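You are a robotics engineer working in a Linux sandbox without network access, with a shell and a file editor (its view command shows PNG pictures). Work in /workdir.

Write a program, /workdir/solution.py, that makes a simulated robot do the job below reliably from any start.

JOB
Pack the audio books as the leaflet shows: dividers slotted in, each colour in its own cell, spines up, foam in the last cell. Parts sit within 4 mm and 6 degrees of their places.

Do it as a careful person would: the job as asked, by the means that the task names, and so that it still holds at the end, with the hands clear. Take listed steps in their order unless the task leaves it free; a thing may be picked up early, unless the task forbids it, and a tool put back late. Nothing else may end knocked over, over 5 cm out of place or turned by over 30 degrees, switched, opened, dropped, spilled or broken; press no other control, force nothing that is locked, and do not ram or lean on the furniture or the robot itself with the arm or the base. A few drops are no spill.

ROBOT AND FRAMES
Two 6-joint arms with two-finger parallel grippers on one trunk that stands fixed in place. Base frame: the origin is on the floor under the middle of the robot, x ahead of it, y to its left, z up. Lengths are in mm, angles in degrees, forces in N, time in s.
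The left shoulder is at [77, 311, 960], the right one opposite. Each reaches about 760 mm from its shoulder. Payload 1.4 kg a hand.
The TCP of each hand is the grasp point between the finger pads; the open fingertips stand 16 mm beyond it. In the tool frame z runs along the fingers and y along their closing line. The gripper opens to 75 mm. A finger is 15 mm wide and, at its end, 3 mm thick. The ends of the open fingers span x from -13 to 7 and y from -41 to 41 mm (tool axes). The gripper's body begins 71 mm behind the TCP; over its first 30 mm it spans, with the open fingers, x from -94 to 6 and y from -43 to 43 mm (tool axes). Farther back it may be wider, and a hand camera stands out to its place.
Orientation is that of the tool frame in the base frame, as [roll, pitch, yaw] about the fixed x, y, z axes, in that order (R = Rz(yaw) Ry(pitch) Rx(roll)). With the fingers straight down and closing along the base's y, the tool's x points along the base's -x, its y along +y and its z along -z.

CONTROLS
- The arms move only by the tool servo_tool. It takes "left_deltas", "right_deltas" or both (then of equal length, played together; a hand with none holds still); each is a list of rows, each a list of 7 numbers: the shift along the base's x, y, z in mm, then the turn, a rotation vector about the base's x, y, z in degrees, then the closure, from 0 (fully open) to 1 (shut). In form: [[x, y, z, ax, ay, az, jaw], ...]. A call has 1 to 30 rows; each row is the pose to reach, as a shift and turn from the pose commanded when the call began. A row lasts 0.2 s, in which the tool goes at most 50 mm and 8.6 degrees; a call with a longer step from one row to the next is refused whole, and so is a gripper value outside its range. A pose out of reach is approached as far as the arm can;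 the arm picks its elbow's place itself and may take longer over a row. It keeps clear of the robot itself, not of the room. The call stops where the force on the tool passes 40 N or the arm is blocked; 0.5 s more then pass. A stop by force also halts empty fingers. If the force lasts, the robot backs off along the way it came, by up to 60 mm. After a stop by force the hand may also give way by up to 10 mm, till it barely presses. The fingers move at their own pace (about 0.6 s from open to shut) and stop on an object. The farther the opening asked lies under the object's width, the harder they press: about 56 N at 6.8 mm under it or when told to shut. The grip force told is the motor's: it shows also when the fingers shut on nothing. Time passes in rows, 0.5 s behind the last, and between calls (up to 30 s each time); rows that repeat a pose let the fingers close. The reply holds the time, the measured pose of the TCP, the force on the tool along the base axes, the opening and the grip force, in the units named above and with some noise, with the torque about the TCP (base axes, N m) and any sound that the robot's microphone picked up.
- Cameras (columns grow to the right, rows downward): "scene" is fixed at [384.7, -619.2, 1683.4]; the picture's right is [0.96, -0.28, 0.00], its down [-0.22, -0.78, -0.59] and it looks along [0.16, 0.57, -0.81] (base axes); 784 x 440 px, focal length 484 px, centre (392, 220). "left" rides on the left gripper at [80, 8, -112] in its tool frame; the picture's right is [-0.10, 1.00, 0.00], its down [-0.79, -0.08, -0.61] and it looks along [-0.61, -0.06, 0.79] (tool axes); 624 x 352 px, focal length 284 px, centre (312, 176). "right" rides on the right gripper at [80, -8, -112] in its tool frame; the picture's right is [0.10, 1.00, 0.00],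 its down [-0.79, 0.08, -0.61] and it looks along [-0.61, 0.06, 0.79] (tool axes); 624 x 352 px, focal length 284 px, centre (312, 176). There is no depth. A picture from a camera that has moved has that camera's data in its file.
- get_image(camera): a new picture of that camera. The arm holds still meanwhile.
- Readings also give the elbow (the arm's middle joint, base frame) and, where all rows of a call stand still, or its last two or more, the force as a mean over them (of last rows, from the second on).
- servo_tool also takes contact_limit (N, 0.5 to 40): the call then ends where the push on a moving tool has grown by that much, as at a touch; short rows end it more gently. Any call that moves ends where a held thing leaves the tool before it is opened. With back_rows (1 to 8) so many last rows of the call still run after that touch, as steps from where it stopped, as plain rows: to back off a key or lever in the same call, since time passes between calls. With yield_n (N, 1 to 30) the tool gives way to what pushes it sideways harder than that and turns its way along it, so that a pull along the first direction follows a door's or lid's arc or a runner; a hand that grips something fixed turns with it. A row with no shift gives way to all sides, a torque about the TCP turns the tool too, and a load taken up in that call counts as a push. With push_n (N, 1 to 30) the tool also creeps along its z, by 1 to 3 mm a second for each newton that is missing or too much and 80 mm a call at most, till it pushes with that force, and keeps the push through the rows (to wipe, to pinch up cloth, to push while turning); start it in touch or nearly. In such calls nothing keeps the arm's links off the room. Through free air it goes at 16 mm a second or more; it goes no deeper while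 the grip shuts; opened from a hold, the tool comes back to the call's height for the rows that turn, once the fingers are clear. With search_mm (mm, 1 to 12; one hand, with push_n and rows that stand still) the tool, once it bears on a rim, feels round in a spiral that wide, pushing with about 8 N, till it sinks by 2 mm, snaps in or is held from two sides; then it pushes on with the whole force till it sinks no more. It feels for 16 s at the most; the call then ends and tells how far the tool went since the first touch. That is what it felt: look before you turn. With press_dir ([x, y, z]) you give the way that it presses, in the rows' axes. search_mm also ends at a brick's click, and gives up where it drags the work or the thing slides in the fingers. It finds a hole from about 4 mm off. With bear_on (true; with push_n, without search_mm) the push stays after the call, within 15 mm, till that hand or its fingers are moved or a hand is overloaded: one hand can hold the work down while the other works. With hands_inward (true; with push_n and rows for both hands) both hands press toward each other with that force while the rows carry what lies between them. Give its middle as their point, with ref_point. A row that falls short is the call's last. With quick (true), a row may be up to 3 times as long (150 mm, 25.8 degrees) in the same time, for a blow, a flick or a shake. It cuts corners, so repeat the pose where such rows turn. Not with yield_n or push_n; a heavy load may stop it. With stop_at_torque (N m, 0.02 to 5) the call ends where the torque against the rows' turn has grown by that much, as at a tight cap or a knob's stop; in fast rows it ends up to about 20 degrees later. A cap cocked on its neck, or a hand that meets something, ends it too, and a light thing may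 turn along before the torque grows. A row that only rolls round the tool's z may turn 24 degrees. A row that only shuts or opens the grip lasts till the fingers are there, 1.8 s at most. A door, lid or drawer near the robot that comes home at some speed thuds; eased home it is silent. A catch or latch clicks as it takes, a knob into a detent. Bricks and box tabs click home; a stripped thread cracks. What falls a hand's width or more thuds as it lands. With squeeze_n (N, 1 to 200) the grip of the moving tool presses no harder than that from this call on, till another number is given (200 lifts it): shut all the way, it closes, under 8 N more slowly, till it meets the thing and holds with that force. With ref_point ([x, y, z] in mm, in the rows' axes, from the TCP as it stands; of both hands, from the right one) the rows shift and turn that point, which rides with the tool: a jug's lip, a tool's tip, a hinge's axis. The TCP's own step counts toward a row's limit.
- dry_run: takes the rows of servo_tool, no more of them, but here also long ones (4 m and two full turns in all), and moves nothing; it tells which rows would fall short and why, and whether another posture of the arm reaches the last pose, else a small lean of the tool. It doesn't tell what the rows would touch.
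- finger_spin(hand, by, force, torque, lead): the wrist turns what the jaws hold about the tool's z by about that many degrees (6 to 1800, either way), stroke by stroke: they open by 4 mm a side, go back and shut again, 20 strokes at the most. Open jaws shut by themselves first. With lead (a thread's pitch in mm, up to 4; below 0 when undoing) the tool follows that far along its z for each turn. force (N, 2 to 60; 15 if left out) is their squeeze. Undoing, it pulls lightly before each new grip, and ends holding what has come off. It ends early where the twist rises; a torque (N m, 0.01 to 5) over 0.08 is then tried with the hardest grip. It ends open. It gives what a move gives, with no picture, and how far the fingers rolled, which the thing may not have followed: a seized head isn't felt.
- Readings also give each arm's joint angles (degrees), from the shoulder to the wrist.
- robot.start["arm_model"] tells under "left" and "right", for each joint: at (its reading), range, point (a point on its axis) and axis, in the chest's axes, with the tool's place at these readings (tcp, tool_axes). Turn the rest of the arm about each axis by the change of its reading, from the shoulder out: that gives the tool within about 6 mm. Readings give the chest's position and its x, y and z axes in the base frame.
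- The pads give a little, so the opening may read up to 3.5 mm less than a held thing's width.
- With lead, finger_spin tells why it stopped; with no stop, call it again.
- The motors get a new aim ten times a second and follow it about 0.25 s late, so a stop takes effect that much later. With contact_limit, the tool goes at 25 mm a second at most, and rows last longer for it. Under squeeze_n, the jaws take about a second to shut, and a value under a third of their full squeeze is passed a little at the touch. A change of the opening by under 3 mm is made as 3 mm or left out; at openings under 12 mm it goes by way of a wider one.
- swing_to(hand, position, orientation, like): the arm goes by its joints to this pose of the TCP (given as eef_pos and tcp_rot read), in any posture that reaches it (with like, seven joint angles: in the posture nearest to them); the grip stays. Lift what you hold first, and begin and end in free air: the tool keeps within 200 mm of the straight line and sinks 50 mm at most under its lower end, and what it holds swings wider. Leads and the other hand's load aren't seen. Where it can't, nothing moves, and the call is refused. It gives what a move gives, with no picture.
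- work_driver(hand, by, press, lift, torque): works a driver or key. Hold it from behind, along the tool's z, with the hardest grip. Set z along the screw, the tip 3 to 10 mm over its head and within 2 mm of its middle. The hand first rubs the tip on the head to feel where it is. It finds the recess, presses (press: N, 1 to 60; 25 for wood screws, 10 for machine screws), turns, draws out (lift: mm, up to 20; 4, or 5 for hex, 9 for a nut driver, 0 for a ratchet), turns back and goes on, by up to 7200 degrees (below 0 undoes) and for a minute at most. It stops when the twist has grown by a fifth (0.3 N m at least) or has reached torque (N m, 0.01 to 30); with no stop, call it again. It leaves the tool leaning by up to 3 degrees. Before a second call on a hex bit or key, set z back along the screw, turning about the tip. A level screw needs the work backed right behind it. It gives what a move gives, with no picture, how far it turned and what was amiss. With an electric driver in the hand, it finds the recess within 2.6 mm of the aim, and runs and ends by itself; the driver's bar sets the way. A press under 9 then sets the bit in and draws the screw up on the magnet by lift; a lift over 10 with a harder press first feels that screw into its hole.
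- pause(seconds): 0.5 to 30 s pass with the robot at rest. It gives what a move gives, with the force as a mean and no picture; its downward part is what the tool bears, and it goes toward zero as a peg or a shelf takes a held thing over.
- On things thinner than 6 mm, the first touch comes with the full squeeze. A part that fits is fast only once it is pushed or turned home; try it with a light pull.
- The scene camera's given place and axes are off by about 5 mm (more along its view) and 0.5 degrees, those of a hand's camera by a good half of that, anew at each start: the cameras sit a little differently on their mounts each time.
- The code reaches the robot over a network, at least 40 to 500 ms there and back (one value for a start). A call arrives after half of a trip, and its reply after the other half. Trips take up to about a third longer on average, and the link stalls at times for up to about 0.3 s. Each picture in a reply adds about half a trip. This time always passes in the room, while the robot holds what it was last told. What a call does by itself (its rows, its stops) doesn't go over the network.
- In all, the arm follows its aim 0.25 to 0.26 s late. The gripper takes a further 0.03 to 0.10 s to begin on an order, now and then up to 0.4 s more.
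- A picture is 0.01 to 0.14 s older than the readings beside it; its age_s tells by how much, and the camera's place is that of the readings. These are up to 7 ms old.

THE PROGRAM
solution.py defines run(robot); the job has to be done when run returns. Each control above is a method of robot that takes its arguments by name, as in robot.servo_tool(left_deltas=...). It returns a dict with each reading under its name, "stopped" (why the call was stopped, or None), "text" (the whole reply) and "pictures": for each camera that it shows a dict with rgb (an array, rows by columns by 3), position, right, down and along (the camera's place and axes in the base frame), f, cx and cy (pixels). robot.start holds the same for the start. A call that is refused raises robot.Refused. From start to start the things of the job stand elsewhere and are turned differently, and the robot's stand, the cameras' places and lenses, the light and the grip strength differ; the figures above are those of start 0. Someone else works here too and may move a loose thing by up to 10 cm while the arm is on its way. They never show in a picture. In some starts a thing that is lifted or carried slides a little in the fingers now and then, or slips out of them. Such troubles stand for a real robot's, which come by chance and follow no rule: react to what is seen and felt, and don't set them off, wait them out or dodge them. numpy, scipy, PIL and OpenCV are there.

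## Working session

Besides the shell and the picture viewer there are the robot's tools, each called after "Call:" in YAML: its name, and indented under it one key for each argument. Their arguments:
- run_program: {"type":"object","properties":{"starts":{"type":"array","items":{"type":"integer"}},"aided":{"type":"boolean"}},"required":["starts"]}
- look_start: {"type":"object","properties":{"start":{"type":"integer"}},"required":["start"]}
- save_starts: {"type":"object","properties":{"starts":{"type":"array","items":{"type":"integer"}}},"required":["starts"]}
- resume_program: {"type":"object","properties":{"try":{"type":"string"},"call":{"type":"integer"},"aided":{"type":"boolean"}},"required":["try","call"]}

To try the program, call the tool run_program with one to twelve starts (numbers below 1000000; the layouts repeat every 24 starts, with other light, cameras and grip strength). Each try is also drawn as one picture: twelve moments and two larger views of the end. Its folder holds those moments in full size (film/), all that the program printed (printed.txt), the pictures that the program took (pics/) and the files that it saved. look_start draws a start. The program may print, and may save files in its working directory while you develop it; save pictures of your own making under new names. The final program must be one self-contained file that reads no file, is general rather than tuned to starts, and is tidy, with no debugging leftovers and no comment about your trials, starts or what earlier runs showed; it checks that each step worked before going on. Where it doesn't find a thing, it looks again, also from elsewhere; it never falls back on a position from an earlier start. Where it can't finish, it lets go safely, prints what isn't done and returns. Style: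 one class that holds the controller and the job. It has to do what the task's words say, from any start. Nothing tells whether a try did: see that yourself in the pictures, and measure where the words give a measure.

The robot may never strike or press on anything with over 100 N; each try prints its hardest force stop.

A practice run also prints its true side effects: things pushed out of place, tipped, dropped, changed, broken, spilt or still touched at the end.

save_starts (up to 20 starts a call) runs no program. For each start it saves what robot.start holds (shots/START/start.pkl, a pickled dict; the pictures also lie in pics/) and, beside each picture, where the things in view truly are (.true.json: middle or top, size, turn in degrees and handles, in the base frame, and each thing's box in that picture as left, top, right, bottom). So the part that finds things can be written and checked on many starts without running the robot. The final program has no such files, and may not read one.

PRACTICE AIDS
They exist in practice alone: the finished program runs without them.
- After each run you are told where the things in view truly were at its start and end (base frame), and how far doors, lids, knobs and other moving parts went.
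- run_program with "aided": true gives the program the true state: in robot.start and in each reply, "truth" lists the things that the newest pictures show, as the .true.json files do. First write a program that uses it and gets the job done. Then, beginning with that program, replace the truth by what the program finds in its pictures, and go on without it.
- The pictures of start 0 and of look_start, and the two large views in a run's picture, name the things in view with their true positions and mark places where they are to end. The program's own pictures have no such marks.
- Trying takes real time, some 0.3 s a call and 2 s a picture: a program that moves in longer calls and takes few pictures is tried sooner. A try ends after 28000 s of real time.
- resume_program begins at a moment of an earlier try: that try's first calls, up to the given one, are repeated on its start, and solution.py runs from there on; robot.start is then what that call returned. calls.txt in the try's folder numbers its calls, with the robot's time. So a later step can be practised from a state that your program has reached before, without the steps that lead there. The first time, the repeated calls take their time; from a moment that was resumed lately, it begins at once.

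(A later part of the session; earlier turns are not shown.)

```bash
cd /workdir; ls runs/008_start32 | head -30; ls runs/008_start32 | wc -l; grep -v '^fit' runs/008_start32/log.txt | tail -60; wc -l src/*.py
```

```text
calls.txt
film
film.png
fit001.pkl
fit002.pkl
fit003.pkl
fit004.pkl
fit005.pkl
fit006.pkl
fit007.pkl
fit008.pkl
fit009.pkl
fit010.pkl
fit011.pkl
fit012.pkl
fit013.pkl
fit014.pkl
fit015.pkl
fit016.pkl
fit017.pkl
fit018.pkl
fit019.pkl
fit020.pkl
fit021.pkl
fit022.pkl
fit023.pkl
fit024.pkl
fit025.pkl
fit026.pkl
fit027.pkl
359
      fit 194 view 113 right boxx16 m=0.62 n=1120 z=2.4 t=0.2
      fit 195 view 114 left boxx16 m=0.59 n=774 z=3.1 t=0.2
DONE orange 0.7810667438685629 [-0.4 -0.2 -0.1 -0.6 -0.8  0. ]
      fit 196 view 115 right rackx2 m=0.54 n=855 z=1.9 t=0.1
pick orange 0.7647827501342853
[-0.55 -0.14 -1.53]
      fit 197 view 116 left boxx16 m=0.59 n=623 z=1.2 t=0.2
      fit 198 view 116 left cassettex1 m=0.66 n=44 z=1.0 t=0.0
      fit 199 view 117 right boxx16 m=0.64 n=681 z=2.3 t=0.2
      fit 200 view 117 right cassettex1 m=0.74 n=85 z=2.7 t=0.0
   in box [-61.6  26.   81.1  -0.5   1.5  -0.4] in hand [ -1.1   0.1  69.4   0.  174.7  -0. ]
 settled True [[-112.7, 29.6, 83.2], [-3.7, 29.7, 83.4]]
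 lowered [[-110.8, 29.4, 51.3], [-1.8, 29.4, 52.7]]
 wiggled [[-111.6, 26.8, 45.2], [-2.6, 27.2, 45.8]]
      fit 201 view 118 left boxx16 m=0.55 n=598 z=1.4 t=0.2
      fit 202 view 118 left cassettex1 m=0.67 n=33 z=0.4 t=0.0
   in box [-56.1  26.9  45.2   0.4  -0.8   0.3] in hand [ -1.6   0.1  69.8   0.  175.2   0. ]
 down [ 0.28  0.61 -0.77] [[-112.3, 29.6, 25.2], [-3.3, 29.6, 25.2]]
      fit 203 view 119 right boxx17 m=0.59 n=977 z=2.3 t=0.2
      fit 204 view 120 left boxx17 m=0.57 n=805 z=2.2 t=0.2
DONE orange 0.5127731211217021 [-1.1 -0.1  1.1 -0.6  0.1 -0.1]
      fit 205 view 121 left rackx3 m=0.48 n=896 z=3.1 t=0.1
pick purple 0.5163918306999149
[ 1.23 -2.51  0.81]
      fit 206 view 122 right boxx17 m=0.59 n=725 z=2.2 t=0.2
      fit 207 view 122 right cassettex1 m=0.81 n=43 z=1.1 t=0.0
      fit 208 view 123 left boxx17 m=0.44 n=634 z=4.1 t=0.2
      fit 209 view 123 left cassettex1 m=0.46 n=78 z=1.2 t=0.0
   in box [-59.  -27.4  94.3  -0.1   0.1  -1.2] in hand [  1.    0.3  71.9   0.  175.   -0.5]
 settled True [[-113.5, -26.0, 60.7], [-4.5, -25.8, 60.6]]
 lowered [[-112.7, -26.3, 45.4], [-3.7, -25.9, 45.5]]
      fit 210 view 124 right boxx17 m=0.61 n=641 z=1.6 t=0.2
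      fit 211 view 124 right cassettex1 m=0.72 n=34 z=0.7 t=0.0
   in box [-57.8 -26.1  44.2   0.1  -0.2   0.2] in hand [  0.9   0.4  73.2   0.  175.2  -0.5]
 down [-0.67  0.2  -0.96] [[-113.3, -30.4, 10.0], [-4.3, -30.3, 9.8]]
      fit 212 view 125 left boxx18 m=0.49 n=885 z=3.3 t=0.2
      fit 213 view 126 right boxx18 m=0.61 n=765 z=3.7 t=0.2
DONE purple 0.8124557880560512 [ 0.3  0.9 -0.6 -1.  -1.1  0.3]
      fit 214 view 127 left rackx2 m=0.48 n=933 z=1.6 t=0.1
pick purple 0.5919461925517706
[-1.38 -1.31 -1.1 ]
   !! call 462 746.3 stopped in row 5 (left hand): the held thing left the tool; the commanded pose is now the measured one stopped in row 5 (left hand): the held thing left the tool; the commanded pose is now the measured one
      fit 215 view 128 right boxx18 m=0.61 n=721 z=1.6 t=0.2
      fit 216 view 128 right cassettex1 m=0.49 n=41 z=1.5 t=0.0
      fit 217 view 129 left boxx18 m=0.45 n=829 z=2.8 t=0.2
      fit 218 view 129 left cassettex1 m=0.23 n=71 z=0.4 t=0.0
   in box [-60.8 -14.5  95.5  -0.5  -1.9  -0.4] in hand [ -0.7  -0.1  69.   -0.  177.1   0.1]
 settled True [[-112.4, -12.1, 85.1], [-3.4, -11.4, 84.8]]
 lowered [[-110.4, -14.9, 47.4], [-1.4, -14.2, 47.7]]
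      fit 219 view 130 right boxx18 m=0.61 n=642 z=1.2 t=0.2
      fit 220 view 130 right cassettex1 m=0.44 n=26 z=1.7 t=0.1
   in box [-56.6 -14.5  49.5  -0.5   1.8   0.3] in hand [ -2.3  -0.1  67.   -0.  175.1   0.1]
 down [-1.09  1.18 -2.66] [[-113.7, -10.8, 23.3], [-4.7, -10.9, 23.0]]
      fit 221 view 131 left boxx19 m=0.43 n=892 z=2.9 t=0.2
      fit 222 view 132 right boxx19 m=0.59 n=849 z=3.4 t=0.2
DONE purple 0.7354060988812746 [ 0.2  0.1  3.1 -0.5 -0.3  0. ]
      fit 223 view 133 left foamx1 m=0.58 n=87 z=1.8 t=0.0
pick foam 0.5841590777645537
[ 0.41 -0.92 -0.57]
Not done: missed 25.3
  305 src/a_head.py
  372 src/b_core.py
  145 src/c_survey.py
  113 src/d_move.py
  324 src/e_job.py
   36 src/z_dev.py
 1295 total
```

```bash
cd /workdir; cat src/a_head.py src/b_core.py
```

```text
"""Packs the audio book box as its leaflet shows.

The box is slid between the two racks, where both hands reach it. The comb and
the cross dividers are slotted in, the cassettes go into their cells by colour
and the foam block goes in last.

All things are modelled as sets of cuboids, whose edges are fitted to the
pictures. One Kalman filter holds the poses of the things together with the
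errors of the arms and cameras. Lengths are in mm, angles in degrees.
"""
import itertools

import cv2
import numpy as np
from scipy.optimize import linear_sum_assignment
from scipy.spatial.transform import Rotation

TABLE = 740.0
BOX_HALF = (124.2, 90.3)
RIM, FLOOR, WALL, LINER, GROOVE, PITCH = 57.0, 9.0, 5.8, 4.2, 5.0, 41.0
RACK_HALF = (135.0, 125.0)
BOARD = 6.0
SIZES = {"cassette": (109.0, 17.0, 70.0), "foam": (108.0, 34.0, 68.0),
         "comb": (167.0, 3.0, 48.0), "cross": (235.0, 3.0, 48.0)}

# The leaflet's rows, from left to right as seen from the label.
BACK_ROW = ("red", "yellow", "blue", "white")
FRONT_ROW = ("green", "orange", "purple", "foam")
SHADES = {"red": (170, 35, 35), "yellow": (205, 170, 30), "blue": (35, 75, 170),
          "white": (200, 200, 195), "green": (30, 120, 60), "orange": (215, 105, 30),
          "purple": (95, 45, 145)}

OPENING = 75.0
BITE = 14.0  # how far the fingertips reach down a part
CRUISE = TABLE + 98  # the lowest point of a hand or its load on the way
CUBE = np.array(list(itertools.product((-1.0, 1.0), repeat=3)))
STANDING = np.array([1, 1, 0.02, 0.005, 0.005, 0.3])  # how a thing on the table can shift


class Record:
    """A bundle of named values."""

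    def __init__(self, **values):
        self.__dict__.update(values)


class Trouble(Exception):
    """A step that could not be done."""


# ---------------------------------------------------------------- geometry

def pose(shift=(0, 0, 0), turn=(0, 0, 0)):
    """A 4x4 transform from a shift and a rotation vector."""
    matrix = np.eye(4)
    matrix[:3, :3] = cv2.Rodrigues(np.radians(np.asarray(turn, float)))[0]
    matrix[:3, 3] = shift
    return matrix


def twist(matrix):
    """The shift and the rotation vector of a transform."""
    return np.r_[matrix[:3, 3], Rotation.from_matrix(matrix[:3, :3]).as_rotvec(degrees=True)]


def inverse(matrix):
    result = np.eye(4)
    result[:3, :3] = matrix[:3, :3].T
    result[:3, 3] = -result[:3, :3] @ matrix[:3, 3]
    return result


def apply(matrix, points):
    return np.asarray(points, float) @ matrix[:3, :3].T + matrix[:3, 3]


def offset(start, end):
    """Shift and turn from one pose to another, both along the base axes."""
    step = end @ inverse(start)
    return np.r_[end[:3, 3] - start[:3, 3], twist(step)[3:]]


def moved(matrix, shift=(0, 0, 0), turn=(0, 0, 0)):
    """A pose shifted and turned about its own origin, along the base axes."""
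    result = pose(turn=turn) @ matrix
    result[:3, 3] = matrix[:3, 3] + shift
    return result


def heading(matrix):
    return np.degrees(np.arctan2(matrix[1, 0], matrix[0, 0]))


def wrapped(angle, period=360.0):
    return (angle + period / 2) % period - period / 2


def hand_pose(position, azimuth=0.0, tilt=0.0):
    """Fingers down, then tilted towards the azimuth, in which the hand's camera looks."""
    return pose(position, (0, 0, azimuth)) @ pose(turn=(0, 180 - tilt, 0))


# ---------------------------------------------------------------- shapes
# A shape is an array of cuboids (lowest and highest corner). Its origin is the
# middle of its underside, x runs along it and z is up.

def block(x, y, z):
    return np.sort(np.array([x, y, z], float)).T


def box_shape():
    length, width = BOX_HALF
    inner_x, inner_y, gap = length - WALL, width - WALL, GROOVE / 2
    stops = np.r_[LINER - inner_y, [k * PITCH + side * gap for k in (-1, 0, 1) for side in (-1, 1)],
                  inner_y - LINER].reshape(-1, 2)
    blocks = [block((-length, length), (-width, width), (0, FLOOR))]
    for side in (-1, 1):
        blocks.append(block((-length, length), (side * inner_y, side * width), (0, RIM)))
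        blocks.append(block((side * inner_x, side * length), (-width, width), (0, RIM)))
        blocks += [block((end * gap, end * (inner_x - LINER)),
                         (side * (inner_y - LINER), side * inner_y), (FLOOR, RIM)) for end in (-1, 1)]
        blocks += [block((side * (inner_x - LINER), side * inner_x), span, (FLOOR, RIM))
                   for span in stops]
    return np.array(blocks)


def part_shape(kind):
    length, thickness, height = SIZES[kind]
    across = (-thickness / 2, thickness / 2)
    if kind not in ("comb", "cross"):
        return np.array([block((-length / 2, length / 2), across, (0, height))])
    slots = (-PITCH, 0, PITCH) if kind == "comb" else (0,)
    stops = np.r_[-length / 2, [slot + side * GROOVE / 2 for slot in slots for side in (-1, 1)],
                  length / 2].reshape(-1, 2)
    back = (0, height / 2) if kind == "comb" else (height / 2, height)
    return np.array([block((-length / 2, length / 2), across, back)]
                    + [block(span, across, (0, height)) for span in stops])


def rack_slots(side):
    """Where the cassettes and the dividers stand on a rack; side is +1 for the left one."""
    cassettes = [(x, side * y) for y in (-100, -60, -20, 20) for x in (-66, 66)]
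    del cassettes[1]
    return cassettes, [(0, side * 67), (0, side * 107)]


def rack_shape(side):
    blocks = [block((-RACK_HALF[0], RACK_HALF[0]), (-RACK_HALF[1], RACK_HALF[1]), (0, BOARD))]
    for slots, half, gap in zip(rack_slots(side), (50, 100), (9.5, 2.5)):
        blocks += [block((x - half, x + half), (y + k * gap, y + k * (gap + 3)), (BOARD, BOARD + 14))
                   for x, y in slots for k in (-1, 1)]
    return np.array(blocks)


def finger_drop(tilt):
    """How far the lowest corner of a fingertip is below the TCP at this tilt."""
    return 16 * np.cos(np.radians(tilt)) + 7 * np.sin(np.radians(tilt))


def hand_hulls(opening):
    """Corner points of the two fingers, the gripper's body and the camera, in the tool frame."""
    finger = np.array([(7, 0, 16), (-13, 0, 16), (7, 3, 16), (-13, 3, 16), (7, 0, -71),
                       (-94, 0, -71), (-94, 25, -71), (7, 25, -60), (7, 25, -90)], float)
    return ([(finger + (0, opening / 2, 0)) * (1, side, 1) for side in (-1, 1)]
            + [CUBE * (51, 46, 21) + (-44, 0, -89), CUBE * (50, 18, 16) + (50, 0, -116)])


def corners(shape):
    low, high = shape[:, 0].min(0), shape[:, 1].max(0)
    return np.array(list(itertools.product(*zip(low, high))))


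def footprint(shape):
    return corners(shape)[-1, :2]


def clearance(first, first_half, second, second_half):
    """The gap between rectangles given by (x, y, heading) and half sizes; below 0 they overlap."""
    first, second = np.asarray(first, float), np.asarray(second, float)
    between = (second[..., 0] - first[..., 0]) + 1j * (second[..., 1] - first[..., 1])
    turn = np.radians(second[..., 2] - first[..., 2])
    cos, sin, gaps = np.abs(np.cos(turn)), np.abs(np.sin(turn)), []
    for place, own, other in ((first, first_half, second_half), (second, second_half, first_half)):
        local = between * np.exp(-1j * np.radians(place[..., 2]))
        gaps += [np.abs(local.real) - own[0] - cos * other[0] - sin * other[1],
                 np.abs(local.imag) - own[1] - sin * other[0] - cos * other[1]]
    return np.max(gaps, axis=0)


def edge_points(shape, spacing):
    """Points on the cuboids' edges, with direction, edge number and the two face normals."""
    rows = []
    for low, high in shape:
        for axis, ends in itertools.product(range(3), itertools.product((0, 1), repeat=2)):
            count = max(1, int((high[axis] - low[axis]) / spacing))
            points, normals = np.empty((count, 3)), np.zeros(3)
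            points[:, axis] = low[axis] + (np.arange(count) + 0.5) / count * (high[axis] - low[axis])
            for other, end in zip(np.delete(np.arange(3), axis), ends):
                points[:, other] = (low, high)[end][other]
                normals[other] = 2 * end - 1
            rows.append(np.c_[points, np.tile(np.r_[np.eye(3)[axis], normals, len(rows)], (count, 1))])
    rows = np.vstack(rows)
    return Record(point=rows[:, :3], along=rows[:, 3:6], normals=rows[:, 6:9],
                  edge=rows[:, 9].astype(int))


def cast(origin, directions, solids):
    """Depth, solid and face axis that each ray meets first; solids are (pose, shape) pairs."""
    depth = np.full(len(directions), np.inf)
    solid, face = np.full((2, len(directions)), -1)
    for number, (matrix, shape) in enumerate(solids):
        start = apply(inverse(matrix), origin)
        local = directions @ matrix[:3, :3]
        slope = 1 / np.where(np.abs(local) < 1e-9, 1e-9, local)
        bounds = (corners(shape)[[0, -1], None] - start) * slope
        rays = np.flatnonzero(bounds.min(0).max(1) < bounds.max(0).min(1))
        low, high = ((shape[:, k] - start) * slope[rays, None] for k in (0, 1))
        entry = np.minimum(low, high)
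        near, far = entry.max(2), np.maximum(low, high).min(2)
        near = np.where((near < far) & (near > 0), near, np.inf)
        first = (np.arange(len(rays)), near.argmin(1))
        closer = near[first] < depth[rays]
        rays = rays[closer]
        depth[rays], solid[rays], face[rays] = near[first][closer], number, entry[first].argmax(1)[closer]
    return depth, solid, face


# ---------------------------------------------------------------- pictures

def camera_pose(picture):
    matrix = np.eye(4)
    axes = np.transpose([picture["right"], picture["down"], picture["along"]])
    matrix[:3, :3], matrix[:3, 3] = Rotation.from_matrix(axes).as_matrix(), picture["position"]
    return matrix


def prepared(view):
    """Adds to a view what the edge fits work on: log colours with the hue stressed, and edge maps."""
    log = np.log(view.rgb + 20)
    view.features = np.ascontiguousarray(2 * log - 1.4 * log.mean(2, keepdims=True))
    view.coarse, view.fine = edge_maps(view.features, view.hidden)
    return view


def hue(rgb):
    """Red over green and green over blue, as logarithms."""
    return -np.diff(np.log(np.asarray(rgb, np.float32) + 12), axis=-1)


def project(view, points):
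    """Pixels of points that are given in the camera's frame."""
    return view.focal * points[..., :2] / np.maximum(points[..., 2:], 1.0) + view.centre


def look_up(maps, pixels, layer=0):
    """Values of a stack of maps at the nearest pixels; zero outside the picture."""
    _, height, width = maps.shape
    column, row = np.rint(pixels[..., 0]).astype(np.int32), np.rint(pixels[..., 1]).astype(np.int32)
    inside = (column >= 0) & (column < width) & (row >= 0) & (row < height)
    return maps.take((layer * height + row) * width + column, mode="clip") * inside


def blurred(image, sigma):
    return cv2.GaussianBlur(image, (0, 0), sigma)


def edge_maps(features, hidden):
    """How much each pixel looks like an edge, for twelve directions, coarse and fine."""
    smooth = blurred(features, 0.8)
    gx, gy = cv2.Sobel(smooth, -1, 1, 0) / 8, cv2.Sobel(smooth, -1, 0, 1) / 8
    xx, xy, yy = (np.einsum("ijk,ijk->ij", a, b) for a, b in ((gx, gx), (gx, gy), (gy, gy)))
    power = [np.sqrt(np.abs(c * c * xx + 2 * c * s * xy + s * s * yy)) for c, s in
             ((np.float32(np.cos(a)), np.float32(np.sin(a))) for a in np.arange(12) * np.pi / 12)]
    coarse, fine = [], []
    for k in range(12):
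        edge = np.tanh(np.maximum(power[k] - 1.5 * power[k - 6], 0) / 0.06)
        clutter = 0.7 * blurred(edge, 6)
        coarse.append(1.6 * (blurred(edge, 2) - clutter) * ~hidden)
        fine.append((blurred(edge, 0.7) - clutter) * ~hidden)
    return np.array(coarse), np.array(fine)


def direction_layer(normals):
    return np.rint(np.arctan2(normals[:, 1], normals[:, 0]) * 12 / np.pi).astype(np.int32) % 12


def nearest_edges(features, pixels, normals, reach):
    """Distance along each normal to the likeliest edge, and how clear that edge is."""
    steps = np.arange(-2 * reach - 1, 2 * reach + 1.1, 0.5)
    tangents = normals @ [[0, -1], [1, 0]]
    profile = 0
    for slide in (-1.5, -0.5, 0.5, 1.5):
        grid = ((pixels + slide * tangents)[:, None] + steps[:, None] * normals[:, None])
        profile = profile + cv2.remap(features, grid.astype(np.float32), None, cv2.INTER_CUBIC,
                                      borderMode=cv2.BORDER_REPLICATE) / 4
    contrast = np.linalg.norm(profile[:, 4:] - profile[:, :-4], axis=2)
    before, peak, after = contrast[:, :-2], contrast[:, 1:-1], contrast[:, 2:]
    steps = steps[3:-3]
    merit = ((peak >= before) & (peak > after)) * np.tanh(peak / 0.4) * np.exp(-0.5 * (steps / reach) ** 2)
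    best = (np.arange(len(merit)), merit.argmax(1))
    before, peak, after, found = before[best], peak[best], after[best], merit[best] > 0
    shift = steps[best[1]] + 0.25 * (before - after) / np.minimum(before - 2 * peak + after, -1e-6)
    return np.where(found, shift, 0), found * np.tanh(peak / 0.2) ** 2


class Packer:
    """The controller and the job."""

    def __init__(self, robot):
        self.robot = robot
        self.random = np.random.default_rng(0)
        self.mean, self.covariance = np.zeros(0), np.zeros((0, 0))
        self.things, self.parts, self.box = [], [], None
        self.arms = [self.make_arm(name, side) for name, side in (("left", 1), ("right", -1))]
        self.scene = self.make_camera("scene", None, [6, 6, 8, 0.5, 0.5, 0.5])

    # ------------------------------------------------------------ the filter

    def add_states(self, spread):
        known = len(self.mean)
        self.mean = np.r_[self.mean, np.zeros(len(spread))]
        self.covariance = np.pad(self.covariance, (0, len(spread)))
        self.covariance[known:, known:] = np.diag(np.square(spread))
        return np.arange(known, len(self.mean))

    def add_thing(self, kind, shape, parent, place, spread):
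        thing = Record(kind=kind, shape=shape, parent=parent, place=place, match=0.0,
                       states=self.add_states(spread), number=len(self.things))
        self.things.append(thing)
        return thing

    def frame(self, thing, mean=None):
        """The true pose of a thing, camera or hand in the base frame."""
        mean = self.mean if mean is None else mean
        if thing is None:
            return np.eye(4)
        error = mean[thing.states]
        if thing.kind == "arm":
            return self.true_pose(thing, thing.angles, thing.reading, error)
        return self.frame(thing.parent, mean) @ thing.place @ pose(error[:3], error[3:])

    def sensitivity(self, thing, known):
        """How a frame moves, along its own axes, with each state; known is a cache."""
        if thing is None:
            return np.zeros((6, len(self.mean)))
        if id(thing) not in known:
            back = inverse(self.frame(thing))
            rows = self.carried(back @ self.frame(thing.parent), self.sensitivity(thing.parent, known))
< truncated lines 349-433 >
...       pivots[k], axes[k] = apply(matrix, arm.pivots[k]), matrix[:3, :3] @ arm.axes[k]
            step = pose(turn=arm.axes[k] * angle)
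            step[:3, 3] = arm.pivots[k] - step[:3, :3] @ arm.pivots[k]
            matrix = matrix @ step
        return matrix @ arm.home, pivots, axes

    def true_pose(self, arm, angles, reading, error):
        nominal, pivots, axes = self.chain(arm, angles)
        levers = apply(nominal, (-30, 0, -100)) - pivots[1:4]
        bend = error[:6] + error[6:12] * (angles - arm.zero) / 60
        bend[1:4] += error[12:15] * np.cross(axes[1:4], levers)[:, 2] / (400, 300, 100)
        base = pose(arm.pivots[0] + error[15:18], (*error[18:20], 0)) @ pose(-arm.pivots[0])
        return (base @ self.chain(arm, angles + bend)[0] @ inverse(nominal) @ reading
                @ pose(error[20:23], error[23:]))

    def solve(self, arm, goal, margin=0.0):
        """Joint angles for a nominal pose, and by how much they miss it."""
        angles = np.array([0, 35, 85, 40, 90, 0.0])
        for _ in range(25):
            hand, pivots, axes = self.chain(arm, angles)
            miss = offset(hand, goal) * (1, 1, 1, 3, 3, 3)
            if np.linalg.norm(miss) < 0.1:
                break
            rates = np.vstack([np.radians(np.cross(axes, hand[:3, 3] - pivots).T), 3 * axes.T])
            step = np.linalg.solve(rates.T @ rates + 0.01 * np.eye(6), rates.T @ miss)
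            step *= min(1, 35 / np.abs(step).max())
            angles = np.clip(angles + step, arm.limits[:, 0] + margin, arm.limits[:, 1] - margin)
        return angles, np.linalg.norm(miss)

    def as_read(self, arm, goal):
        """What the readings will tell when the hand truly has this pose."""
        reading = arm.reading @ inverse(self.frame(arm)) @ goal
        for _ in range(2):
            truly = self.true_pose(arm, self.solve(arm, reading)[0], reading, self.mean[arm.states])
            reading = reading @ inverse(truly) @ goal
        return reading

    def reaches(self, arm, goal):
        """Whether the hand can take this true pose with room to spare in every joint."""
        reading = arm.reading @ inverse(self.frame(arm)) @ goal
        angles, miss = self.solve(arm, reading, margin=6.0)
        return miss < 1 and angles[2] > 28

    # ------------------------------------------------------------ seeing

    def make_camera(self, name, arm, spread):
        place = camera_pose(self.robot.start["pictures"][name])
        if arm is not None:
            place = inverse(arm.reading) @ place
        return Record(kind="camera", name=name, parent=arm, place=place, states=self.add_states(spread))

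    def snap(self, camera):
        """Takes a picture and prepares it for fitting."""
        picture = self.robot.get_image(camera=camera.name)["pictures"][camera.name]
        if camera.parent is not None:
            self.renew_remainder(camera.parent, picture)
        view = Record(camera=camera, rgb=np.array(picture["rgb"], np.float32), focal=picture["f"],
                      centre=np.array([picture["cx"], picture["cy"]]) - 0.5)
        view.hidden = np.any([self.arm_mask(view, arm, self.frame(arm), arm.angles) for arm in self.arms], axis=0)
        return prepared(view)

    def renew_remainder(self, arm, picture):
        """The farther the arm has moved since its last picture, the less its remainder holds."""
        arm.reading = camera_pose(picture) @ inverse(arm.camera.place)
        kept = 0.98 * np.exp(-0.5 * np.sum((arm.angles - arm.seen_at) ** 2) / 30 ** 2)
        states, arm.seen_at = arm.states[-6:], arm.angles
        self.mean[states] *= kept
        self.covariance[states] *= kept
        self.covariance[:, states] *= kept
        self.covariance[states, states] += (1 - kept ** 2) * self.ARM_SPREAD[-6:] ** 2

    def arm_mask(self, view, arm, hand, angles):
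        """The pixels that an arm may hide."""
        mask = np.zeros(view.rgb.shape[:2], np.uint8)
        hulls = hand_hulls(arm.width)
        if arm is view.camera.parent:
            del hulls[3:]
        else:
            links = np.vstack([apply(inverse(hand), self.chain(arm, angles)[1][1:5]), (-44, 0, -130)])
            hulls += [36 * CUBE + point for a, b in zip(links, links[1:]) for point in np.linspace(a, b, 7)]
        to_camera = inverse(self.frame(view.camera)) @ hand
        for hull in hulls:
            points = apply(to_camera, hull)
            if points[:, 2].min() > 10:
                cv2.fillConvexPoly(mask, cv2.convexHull(project(view, points).astype(np.int32)), 1)
        return cv2.dilate(mask, np.ones((11, 11), np.uint8)) > 0

    def visible_edges(self, view, things, mean, alone=False):
        """Points on those edges of the things that the camera should see."""
        solids = things if alone else self.things
        solids = {thing.number: (self.relative(thing, view.camera, mean), thing.shape) for thing in solids}
        columns = []
        for index, thing in enumerate(things):
            matrix = solids[thing.number][0]
            spacing = np.clip(4 * np.linalg.norm(matrix[:3, 3]) / view.focal, 2, 8)
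            edges = edge_points(thing.shape, spacing)
            facing = ((apply(inverse(matrix), (0, 0, 0)) - edges.point) * edges.normals > 0).any(1)
            rough = (edges.point[:, 2] < 0.5) & (thing.parent is None)
            columns.append(np.c_[edges.point, edges.along, apply(matrix, edges.point),
                                 edges.along @ matrix[:3, :3].T, edges.edge + 1000 * index, rough,
                                 np.full(len(rough), list(solids).index(thing.number))][facing])
        rows = np.vstack(columns)
        pixels = project(view, rows[:, 6:9])
        tangents = project(view, rows[:, 6:9] + 0.1 * rows[:, 9:12]) - pixels
        lengths = np.linalg.norm(tangents, axis=1)
        keep = ((rows[:, 8] > 25) & (lengths * rows[:, 8] > 0.025 * view.focal)
                & (pixels > 3).all(1) & (pixels < np.array(view.hidden.shape[::-1]) - 4).all(1))
        if not alone:
            keep &= ~look_up(view.hidden[None], pixels)
        rows, pixels, normals = rows[keep], pixels[keep], tangents[keep] / lengths[keep, None] @ [[0, 1], [-1, 0]]
        hits = [cast(np.zeros(3), np.c_[(pixels + k * normals - view.centre) / view.focal, np.ones(len(rows))],
                     list(solids.values())) for k in (-0.02, 0.02)]
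        on = [(np.abs(depth - rows[:, 8]) < 0.5) & (solid == rows[:, 14]) for depth, solid, _ in hits]
        keep = ((on[0] | on[1]) & (np.minimum(hits[0][0], hits[1][0]) > rows[:, 8] - 0.5)
                & ~(on[0] & on[1] & (hits[0][2] == hits[1][2])))
        rows, crease = rows[keep], (on[0] & on[1])[keep]
        _, edge, counts = np.unique(rows[:, 12], return_inverse=True, return_counts=True)
        return Record(point=rows[:, :3], along=rows[:, 3:6], owner=(rows[:, 12] // 1000).astype(int),
                      count=counts[edge], rough=rows[:, 13] > 0, crease=crease,
                      weight=np.where(crease, 0.4, 0.7) / np.sqrt(counts[edge] + 4))

    def edge_geometry(self, view, things, edges, mean):
        """Pixels and normals of edge points, and how they move with their thing."""
        matrices = np.array([self.relative(thing, view.camera, mean) for thing in things])[edges.owner]
        turns = matrices[:, :3, :3]
        points = np.einsum("nij,nj->ni", turns, edges.point) + matrices[:, :3, 3]
        depth = np.maximum(points[:, 2], 10)[:, None, None]
        rates = view.focal / depth * (turns[:, :2] - points[:, :2, None] / depth * turns[:, 2:])
        tangents = np.einsum("nij,nj->ni", rates, edges.along)
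        normals = tangents / np.linalg.norm(tangents, axis=1)[:, None] @ [[0, 1], [-1, 0]]
        rates = np.concatenate([rates, np.radians(np.cross(edges.point[:, None], rates))], axis=2)
        return project(view, points), normals, rates, view.focal / depth[:, 0, 0]

    def fit(self, view, things, least=0.4):
        """Fits the things' edges to a picture and learns from it if enough of them match.

        Returns the share that matches; it is 0 if the things are out of sight.
        """
        edges = self.visible_edges(view, things, self.mean)
        if len(edges.point) < 20:
            return 0.0
        values, vectors = np.linalg.eigh(self.covariance)
        root, known = vectors * np.sqrt(np.maximum(values, 0)), {}
        motions = np.vstack([self.relative_sensitivity(thing, view.camera, known) for thing in things]) @ root
        basis = np.linalg.svd(motions, full_matrices=False)[2].T
        problem = Record(view=view, things=things, root=root @ basis,
                         motions=(motions @ basis).reshape(len(things), 6, -1))
        results = [self.refine(problem, guess) for guess in self.guesses(problem, edges)]
        result = max(results, key=lambda result: result.score)
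        view.result = result
        if result.match >= least:
            shrink = np.eye(len(result.guess)) - np.linalg.inv(result.information)
            self.mean = self.mean + problem.root @ result.guess
            self.covariance = self.covariance - problem.root @ shrink @ problem.root.T
        for thing, match in zip(things, result.matches):
            thing.match = match
        return result.match

    def guesses(self, problem, edges):
        """The few best starting points for a fit, out of many drawn from what is known so far."""
        view = problem.view
        pixels, normals, rates, _ = self.edge_geometry(view, problem.things, edges, self.mean)
        chosen = self.random.permutation(len(pixels))[:350]
        rates = rates[chosen] @ problem.motions[edges.owner[chosen]]
        pixels, normals = pixels[chosen].astype(np.float32), normals[chosen]
        weights = (edges.weight[chosen] * len(edges.weight) / len(chosen)).astype(np.float32)
        across = np.einsum("ni,nij->nj", normals, rates) / np.sqrt(len(chosen))
        _, spread, axes = np.linalg.svd(across, full_matrices=False)
        used = np.clip(np.sum(spread > 0.3), 1, 8)
        spread, axes, layers = spread[:used], axes[:used], direction_layer(normals)
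        rates = (rates @ axes.T).reshape(-1, used).T.astype(np.float32)

        def score(maps, draws):
            shifted = (pixels + (part.astype(np.float32) @ rates).reshape(len(part), -1, 2)
                       for part in np.array_split(draws, len(draws) // 500 + 1))
            return (np.concatenate([look_up(maps, part, layers) @ weights for part in shifted])
                    - 0.3 * np.sum(draws ** 2, axis=1))

        count = int(np.clip(30 * np.prod(1 + spread / 1.5), 300, 16000))
        draws = np.vstack([np.zeros(used), 1.3 * self.random.normal(size=(count, used))])
        draws = draws[np.argsort(-score(view.coarse, draws))[:40 if count > 2000 else 12]]
        for maps, step in zip([view.coarse] * 4 + [view.fine] * 5, (2, 1.5, 1.5, 1, 1, 1, 0.7, 0.5, 0.4)):
            noise = self.random.normal(size=(len(draws), 24, used)) * np.minimum(0.7 * step / spread, 0.5)
            noise[:, 0] = 0
            trials = draws[:, None] + noise
            scores = score(maps, trials.reshape(-1, used)).reshape(len(draws), -1)
            draws = trials[np.arange(len(draws)), scores.argmax(1)]
        best = []
        for draw in draws[np.argsort(-scores.max(1))]:
            if all(np.linalg.norm((draw - other) * spread) > 1.5 for other in best):
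                best.append(draw)
        return [draw @ axes for draw in best[:3]]

    def refine(self, problem, guess):
        """Robust least squares on the distances between the model's edges and the picture's."""
        view, things = problem.view, problem.things
        for round_, reach in enumerate((2.5, 2.0, 1.5, 1.2)):
            mean = self.mean + problem.root @ guess
            if round_ == 0:
                edges = self.visible_edges(view, things, mean)
                if len(edges.point) < 20:
                    return Record(score=-np.inf, match=0.0, matches=[0.0] * len(things))
            pixels, normals, rates, scale = self.edge_geometry(view, things, edges, mean)
            gaps, clarity = nearest_edges(view.features, pixels, normals, reach)
            rates = np.einsum("ni,nij->nj", np.einsum("ni,nij->nj", normals, rates), problem.motions[edges.owner])
            bias = (0.15 if view.camera.parent else 0.5) ** 2 + (np.where(edges.rough, 1.5, 0.15) * scale) ** 2
            trust = clarity / (0.3 ** 2 + 0.5 * edges.count * bias)
            step = np.zeros_like(guess)
            for _ in range(4):
                weights = trust / (1 + ((gaps - rates @ step) / (0.6 * reach)) ** 2) ** 2
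                information = rates.T @ (rates * weights[:, None]) + np.eye(len(guess))
                step = np.linalg.solve(information, rates.T @ (weights * gaps) - guess)
            guess, gaps = guess + step, gaps - rates @ step
        agreement = clarity * np.exp(-0.5 * (gaps / 0.6) ** 2)
        counted = edges.weight * ~edges.rough
        sums, totals = (np.bincount(edges.owner, terms, len(things)) for terms in (agreement * counted, counted))
        return Record(guess=guess, information=information, pixels=pixels, agreement=agreement, gaps=gaps, edges=edges,
                      score=sums.sum() - 0.3 * guess @ guess, match=sums.sum() / max(totals.sum(), 1e-6),
                      matches=np.where(totals > 1, sums / np.maximum(totals, 1), np.nan))

    def sweep(self, view, thing, xs, ys, yaws, tint=None):
        """Scores of a thing standing at each of a grid of places: by edges, and by its colour."""
        grid = np.array([(x, y, 0) for x in xs for y in ys], float)
        middle, scores = grid.mean(0), []
        to_camera = inverse(self.frame(view.camera))
        shifts = ((grid - middle) @ to_camera[:3, :3].T).astype(np.float32)[:, None]
        low, high = corners(thing.shape)[[0, -1]]
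        inside = low + (high - low) * self.random.uniform(0.05, 0.95, (60, 3))
        kept = thing.parent, thing.place
        for yaw in yaws:
            thing.parent, thing.place = None, pose(middle + (0, 0, TABLE), (0, 0, yaw))
            edges = self.visible_edges(view, [thing], self.mean, alone=True)
            normals = self.edge_geometry(view, [thing], edges, self.mean)[1]
            chosen = self.random.permutation(len(normals))[:160]
            matrix = self.relative(thing, view.camera)
            pixels = project(view, apply(matrix, edges.point[chosen]).astype(np.float32) + shifts)
            weights = np.where(edges.crease[chosen], 0.5, 1)
            score = look_up(view.coarse, pixels, direction_layer(normals[chosen])) @ weights / weights.sum()
            if tint is not None:
                score += look_up(tint[None], project(view, apply(matrix, inside) + shifts)).mean(1)
            scores.append(score)
        thing.parent, thing.place = kept
        places = [(*point[:2], yaw) for yaw in yaws for point in grid]
        return np.array(places), np.concatenate(scores)
```

```bash
cd /workdir; cat src/c_survey.py src/d_move.py
```

```text
    # ------------------------------------------------------------ finding things

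    def overview(self):
        """A scene picture of the whole work area, put together from several poses of the arms."""
        area = np.array([(x, y, TABLE + 30) for x in range(280, 800, 25) for y in range(-380, 500, 25)])
        whole = self.snap(self.scene)
        pixels = project(whole, apply(inverse(self.frame(self.scene)), area))
        for _ in range(4):
            unseen = pixels[look_up(whole.hidden[None], pixels)]
            if len(unseen) < 0.03 * len(area):
                break
            for arm in self.arms:
                if not look_up(self.arm_mask(whole, arm, self.frame(arm), arm.angles)[None], unseen).any():
                    continue
                options = [hand_pose((x, arm.side * y, 1010), arm.side * azimuth, tilt)
                           for x, y, azimuth, tilt in ((250, 480, 0, 0), (300, 130, -20, 0), (290, 300, 0, 0),
                                                       (480, 440, 0, 25), (480, 150, -20, 25))]
                hiding = [look_up(self.arm_mask(whole, arm, hand, self.solve(arm, hand)[0])[None], unseen).sum()
                          for hand in options]
                self.travel(arm, options[np.argmin(hiding)])
            view = self.snap(self.scene)
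            fresh = whole.hidden & ~view.hidden
            whole.rgb[fresh], whole.hidden[fresh] = view.rgb[fresh], False
        return prepared(whole)

    @staticmethod
    def tint(view, kind):
        """How well each pixel's colour suits wood, foam, card or a cassette's colour."""
        rgb = blurred(view.rgb, 1)
        light = np.log(rgb.mean(2) / np.percentile(rgb[~view.hidden].mean(1), 85) + 0.01)
        shade, level, spread, give = {"box": ((170, 125, 75), -0.6, 0.2, 0.8), "foam": ((50, 52, 57), -1.3, 0.16, 0.5),
                                      "comb": ((110, 108, 102), -0.5, 0.12, 0.6), "cross": ((110, 108, 102), -0.5, 0.12, 0.6),
                                      }.get(kind) or (SHADES[kind], -0.4, 0.3, 0.9)
        miss = np.sum((hue(rgb) - hue(shade)) ** 2, axis=2) / spread ** 2 + ((light - level) / give) ** 2
        return 0.5 * np.exp(-0.5 * miss) * ~view.hidden

    def best_place(self, view, thing, xs, ys, yaws, tint=None, free=None):
        """Where a thing standing on the table fits a picture best, and how well."""
        places, scores = self.sweep(view, thing, xs, ys, yaws, tint)
        if free is not None:
            scores = np.where(free(places), scores, -1)
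        x, y, yaw = places[scores.argmax()]
        return pose((x, y, TABLE), (0, 0, yaw)), scores.max()

    def find_racks(self, view):
        self.racks = []
        for arm in self.arms:
            cassettes, dividers = rack_slots(arm.side)
            full = np.vstack([rack_shape(arm.side)[:1]]
                             + [part_shape("cassette") + (x, y, BOARD) for x, y in cassettes]
                             + [part_shape("cross")[:1] + (x, y, BOARD) for x, y in dividers])
            rack = self.add_thing("rack", full, None, pose(), np.zeros(6))
            place, score = self.best_place(view, rack, range(300, 620, 4), arm.side * np.arange(130, 480, 4), (-4, 0, 4))
            print("rack", place[:3, 3], score)
            if score < 0.15:
                raise Trouble(f"the {arm.name} rack isn't found")
            rack.shape = rack_shape(arm.side)
            self.reset(rack, None, place, STANDING * 10)
            self.racks.append(rack)
            for x, y in cassettes:
                self.add_part("cassette", rack, (x, y, BOARD), (0.7, 0.5, 0.1, 0.4, 0.05, 0.3), arm)
            for x, y in dividers:
                self.add_part("cross", rack, (x, y, BOARD), (1.0, 0.6, 0.1, 3.0, 0.05, 0.3), arm)

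    def add_part(self, kind, parent, position, spread, arm):
        part = self.add_thing(kind, part_shape(kind), parent, pose(position), spread)
        part.arm, part.colour, part.hues = arm, kind, []
        self.parts.append(part)
        return part

    def find_box(self, view):
        place, score = self.best_place(view, self.box, range(330, 790, 6), range(-170, 260, 6),
                                       range(-90, 90, 4), self.tint(view, "box"))
        print("box", place[:3, 3], heading(place), score)
        if score < 0.4:
            raise Trouble("the box isn't found")
        self.reset(self.box, None, place, STANDING * 10)

    def find_foam(self, view):
        def free(places):
            others = [self.box] + [part for part in self.parts if part is not self.foam]
            return np.min([clearance(places, footprint(self.foam.shape), self.ground(other), footprint(other.shape))
                           for other in others], axis=0) > -8

        place, score = self.best_place(view, self.foam, range(300, 800, 5), range(-300, 380, 5),
                                       range(-90, 90, 10), self.tint(view, "foam"), free)
        print("foam", place[:3, 3], heading(place), score)
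        if score < 0.3:
            raise Trouble("the foam block isn't found")
        place[2, 3] += BOARD * any(clearance(self.ground(rack), RACK_HALF, (*place[:2, 3], 0), (0, 0)) < 0
                                   for rack in self.racks)
        self.reset(self.foam, None, place, (8, 8, 0.5, 0.1, 0.1, 6))

    def ground(self, thing):
        """A thing's x, y and heading."""
        matrix = self.frame(thing)
        return np.array([*matrix[:2, 3], heading(matrix)])

    def family(self, parent):
        return [parent] + [part for part in self.parts if part.parent is parent]

    def take_in(self, view, least=0.4):
        """Fits everything that stands in view, and notes the colours of the cassettes."""
        standing = [thing for thing in self.things if thing.parent not in self.arms]
        match = self.fit(view, standing, least)
        if match >= least:
            self.note_colours(view)
        return match

    def note_colours(self, view):
        solids = [(self.relative(thing, view.camera), thing.shape) for thing in self.things]
        length, thickness, height = SIZES["cassette"]
        spine = [(x, y, height) for x in np.linspace(4 - length / 2, length / 2 - 4, 20) for y in (-5, -2, 2, 5)]
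        ends = [(end * length / 2, y, z) for end in (-1, 1) for y in (-4, 0, 4) for z in np.linspace(25, height - 4, 10)]
        for part in self.parts:
            if part.kind == "cassette":
                points = apply(solids[part.number][0], spine + ends)
                points = points[points[:, 2] > 25]
                depth = cast(np.zeros(3), points / points[:, 2:], solids)[0]
                pixels = project(view, points[np.abs(depth - points[:, 2]) < 1])
                column, row = np.rint(pixels[look_up(~view.hidden[None], pixels)]).astype(int).T
                part.hues += list(hue(view.rgb[row, column]))

    def sort_colours(self):
        """Names the cassettes' colours, two of each. Lettering and glare make many samples pale."""
        cassettes = [part for part in self.parts if part.kind == "cassette"]
        names, costs = list(SHADES) * 2, []
        for part in cassettes:
            if len(part.hues) < 20:
                raise Trouble("a cassette's colour isn't seen")
            hues = np.array(part.hues)
            strong = np.median(hues[np.argsort(np.linalg.norm(hues, axis=1))[len(hues) // 2:]], axis=0)
            part.strong = strong
            costs.append([np.sum((strong - hue(SHADES[name])) ** 2) for name in names])
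        for part, column in zip(cassettes, linear_sum_assignment(costs)[1]):
            part.colour = names[column]

    def comb_evidence(self, view, part):
        """How much better the comb's shape fits a divider than a cross divider's."""
        matches = []
        for kind in ("comb", "cross"):
            part.shape = part_shape(kind)
            matches.append(self.fit(view, [part], least=np.inf))
        return matches[0] - matches[1] if all(matches) else 0.0

    # ------------------------------------------------------------ moving

    def drive(self, arm, aims, pace=40.0, **options):
        """Runs through commanded poses in straight lines. Returns False if the run ended early."""
        rows, last = [], arm.command
        for aim in aims:
            step = offset(last, aim).reshape(2, 3)
            count = int(np.max(np.linalg.norm(step, axis=1) / (pace, min(7.5, pace / 2)))) + 1
            rows += [moved(last, *step * k / count) for k in range(1, count + 1)]
            last = aim
        rows.append(last)
        for first in range(0, len(rows), 30):
            deltas = [[*offset(arm.command, row), 1 - arm.opening / OPENING] for row in rows[first:first + 30]]
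            reply = self.robot.servo_tool(**{arm.name + "_deltas": np.round(deltas, 3).tolist()}, **options)
            for each in self.arms:
                self.take_reading(each, reply)
            arm.command = rows[first:first + 30][-1]
            if reply["stopped"] or "as far as" in reply["text"]:
                arm.command = arm.reading
                return False
        return True

    def set_jaws(self, arm, opening, **options):
        arm.opening = opening
        self.drive(arm, [arm.command], **options)

    def travel(self, arm, goal, opening=None):
        """Goes to a true pose: up to a safe height, across, and down."""
        if opening is not None:
            arm.opening = opening
        start, end = arm.command, self.as_read(arm, goal)
        shift = end[:3, 3] - start[:3, 3]
        aims = [end]
        if np.linalg.norm(shift[:2]) > 25:
            rise = self.headroom(arm, self.frame(arm)), self.headroom(arm, goal)
            aims = [moved(aim, (0, 0, up)) for aim, up in zip((start, end), rise) if up > 0] + aims
        return self.drive(arm, aims)

    def headroom(self, arm, hand):
        """How far this pose has to be raised for the hand and its load to pass over everything."""
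        points = [np.vstack(hand_hulls(arm.opening))]
        points += [apply(self.relative(part, arm), corners(part.shape)) for part in self.family(arm)[1:]]
        return CRUISE - apply(hand, np.vstack(points))[:, 2].min()

    def aim_for(self, arm, goal):
        """The command that should bring the hand down to this true pose."""
        return moved(self.as_read(arm, goal), *-arm.lag.reshape(2, 3))

    def settle(self, arm, goal, tolerance=np.inf, point=(0, 0, 0), tries=8):
        """Comes down to a pose till a point of the hand is over its place.

        The joints stick and slip. Coming from the same side each time makes their lag repeat.
        """
        target, lags = self.as_read(arm, goal), []
        aside = np.cross((0, 0, 1), target[:3, 3] - arm.pivots[0])
        aside *= 7 / np.linalg.norm(aside)
        for _ in range(tries):
            aim = moved(target, *-arm.lag.reshape(2, 3))
            swing = moved(aim, aside + (0, 0, 24)) @ pose(turn=(1.2, 1.2, 1.2))
            if not self.drive(arm, [swing, moved(aim, (0, 0, 14)), aim], pace=8):
                return False
            lags.append(offset(aim, arm.reading))
            arm.lag = np.mean(lags[-3:], axis=0)
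            miss = apply(arm.reading, point) - apply(target, point)
            if np.linalg.norm(miss[:2]) < tolerance and abs(miss[2]) < 2.5 + tolerance:
                return True
        return False

    def creep(self, arm, goal, tolerance, point=(0, 0, 0), tries=4, pace=5.0):
        """Goes to a pose and takes up the lag step by step. Returns what is left at a point of the hand."""
        target = self.as_read(arm, goal)
        for _ in range(tries):
            step = offset(arm.reading, target)
            self.drive(arm, [moved(arm.command, step[:3], step[3:])], pace)
            miss = apply(arm.reading, point) - apply(target, point)
            if np.all(np.abs(miss) < tolerance):
                break
        return miss

    def shift(self, arm, step, pace=5.0):
        return self.drive(arm, [moved(arm.command, step)], pace)

    def can_run(self, arm, goals):
        """Asks the robot whether the hand can pass through these true poses."""
        correction = arm.reading @ inverse(self.frame(arm))
        deltas = [[*offset(arm.command, correction @ goal), 1 - arm.opening / OPENING] for goal in goals]
        return "short" not in self.robot.dry_run(**{arm.name + "_deltas": np.round(deltas, 2).tolist()})["text"]

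    def room_for(self, hand, opening, ignored):
        """The least distance from a hand at this pose to the table and to the things not ignored."""
        hulls = hand_hulls(opening)
        points = apply(hand, np.vstack([np.linspace(hull[a], hull[b], 5) for hull in hulls
                                        for a, b in itertools.combinations(range(len(hull)), 2)]))
        room = points[:, 2].min() - TABLE
        for thing in self.things:
            if thing not in ignored and thing.parent not in self.arms:
                local = apply(inverse(self.frame(thing)), points)[:, None]
                room = min(room, np.maximum(thing.shape[:, 0] - local, local - thing.shape[:, 1]).max(2).min())
        return room

    def other(self, arm):
        return self.arms[arm is self.arms[0]]

    def stand_by(self, arm):
        """Takes a hand to the side of the box, from where its camera watches the other one work."""
        x, y, _ = self.ground(self.box)
        post = hand_pose((x - 10, y + arm.side * 235, TABLE + 250), -arm.side * 85, 32)
        if np.abs(offset(self.frame(arm), post)).max() > 25:
            self.travel(arm, post, OPENING)

    def park(self, arm):
        self.travel(arm, hand_pose((270, arm.side * 440, 1000)), OPENING)
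```

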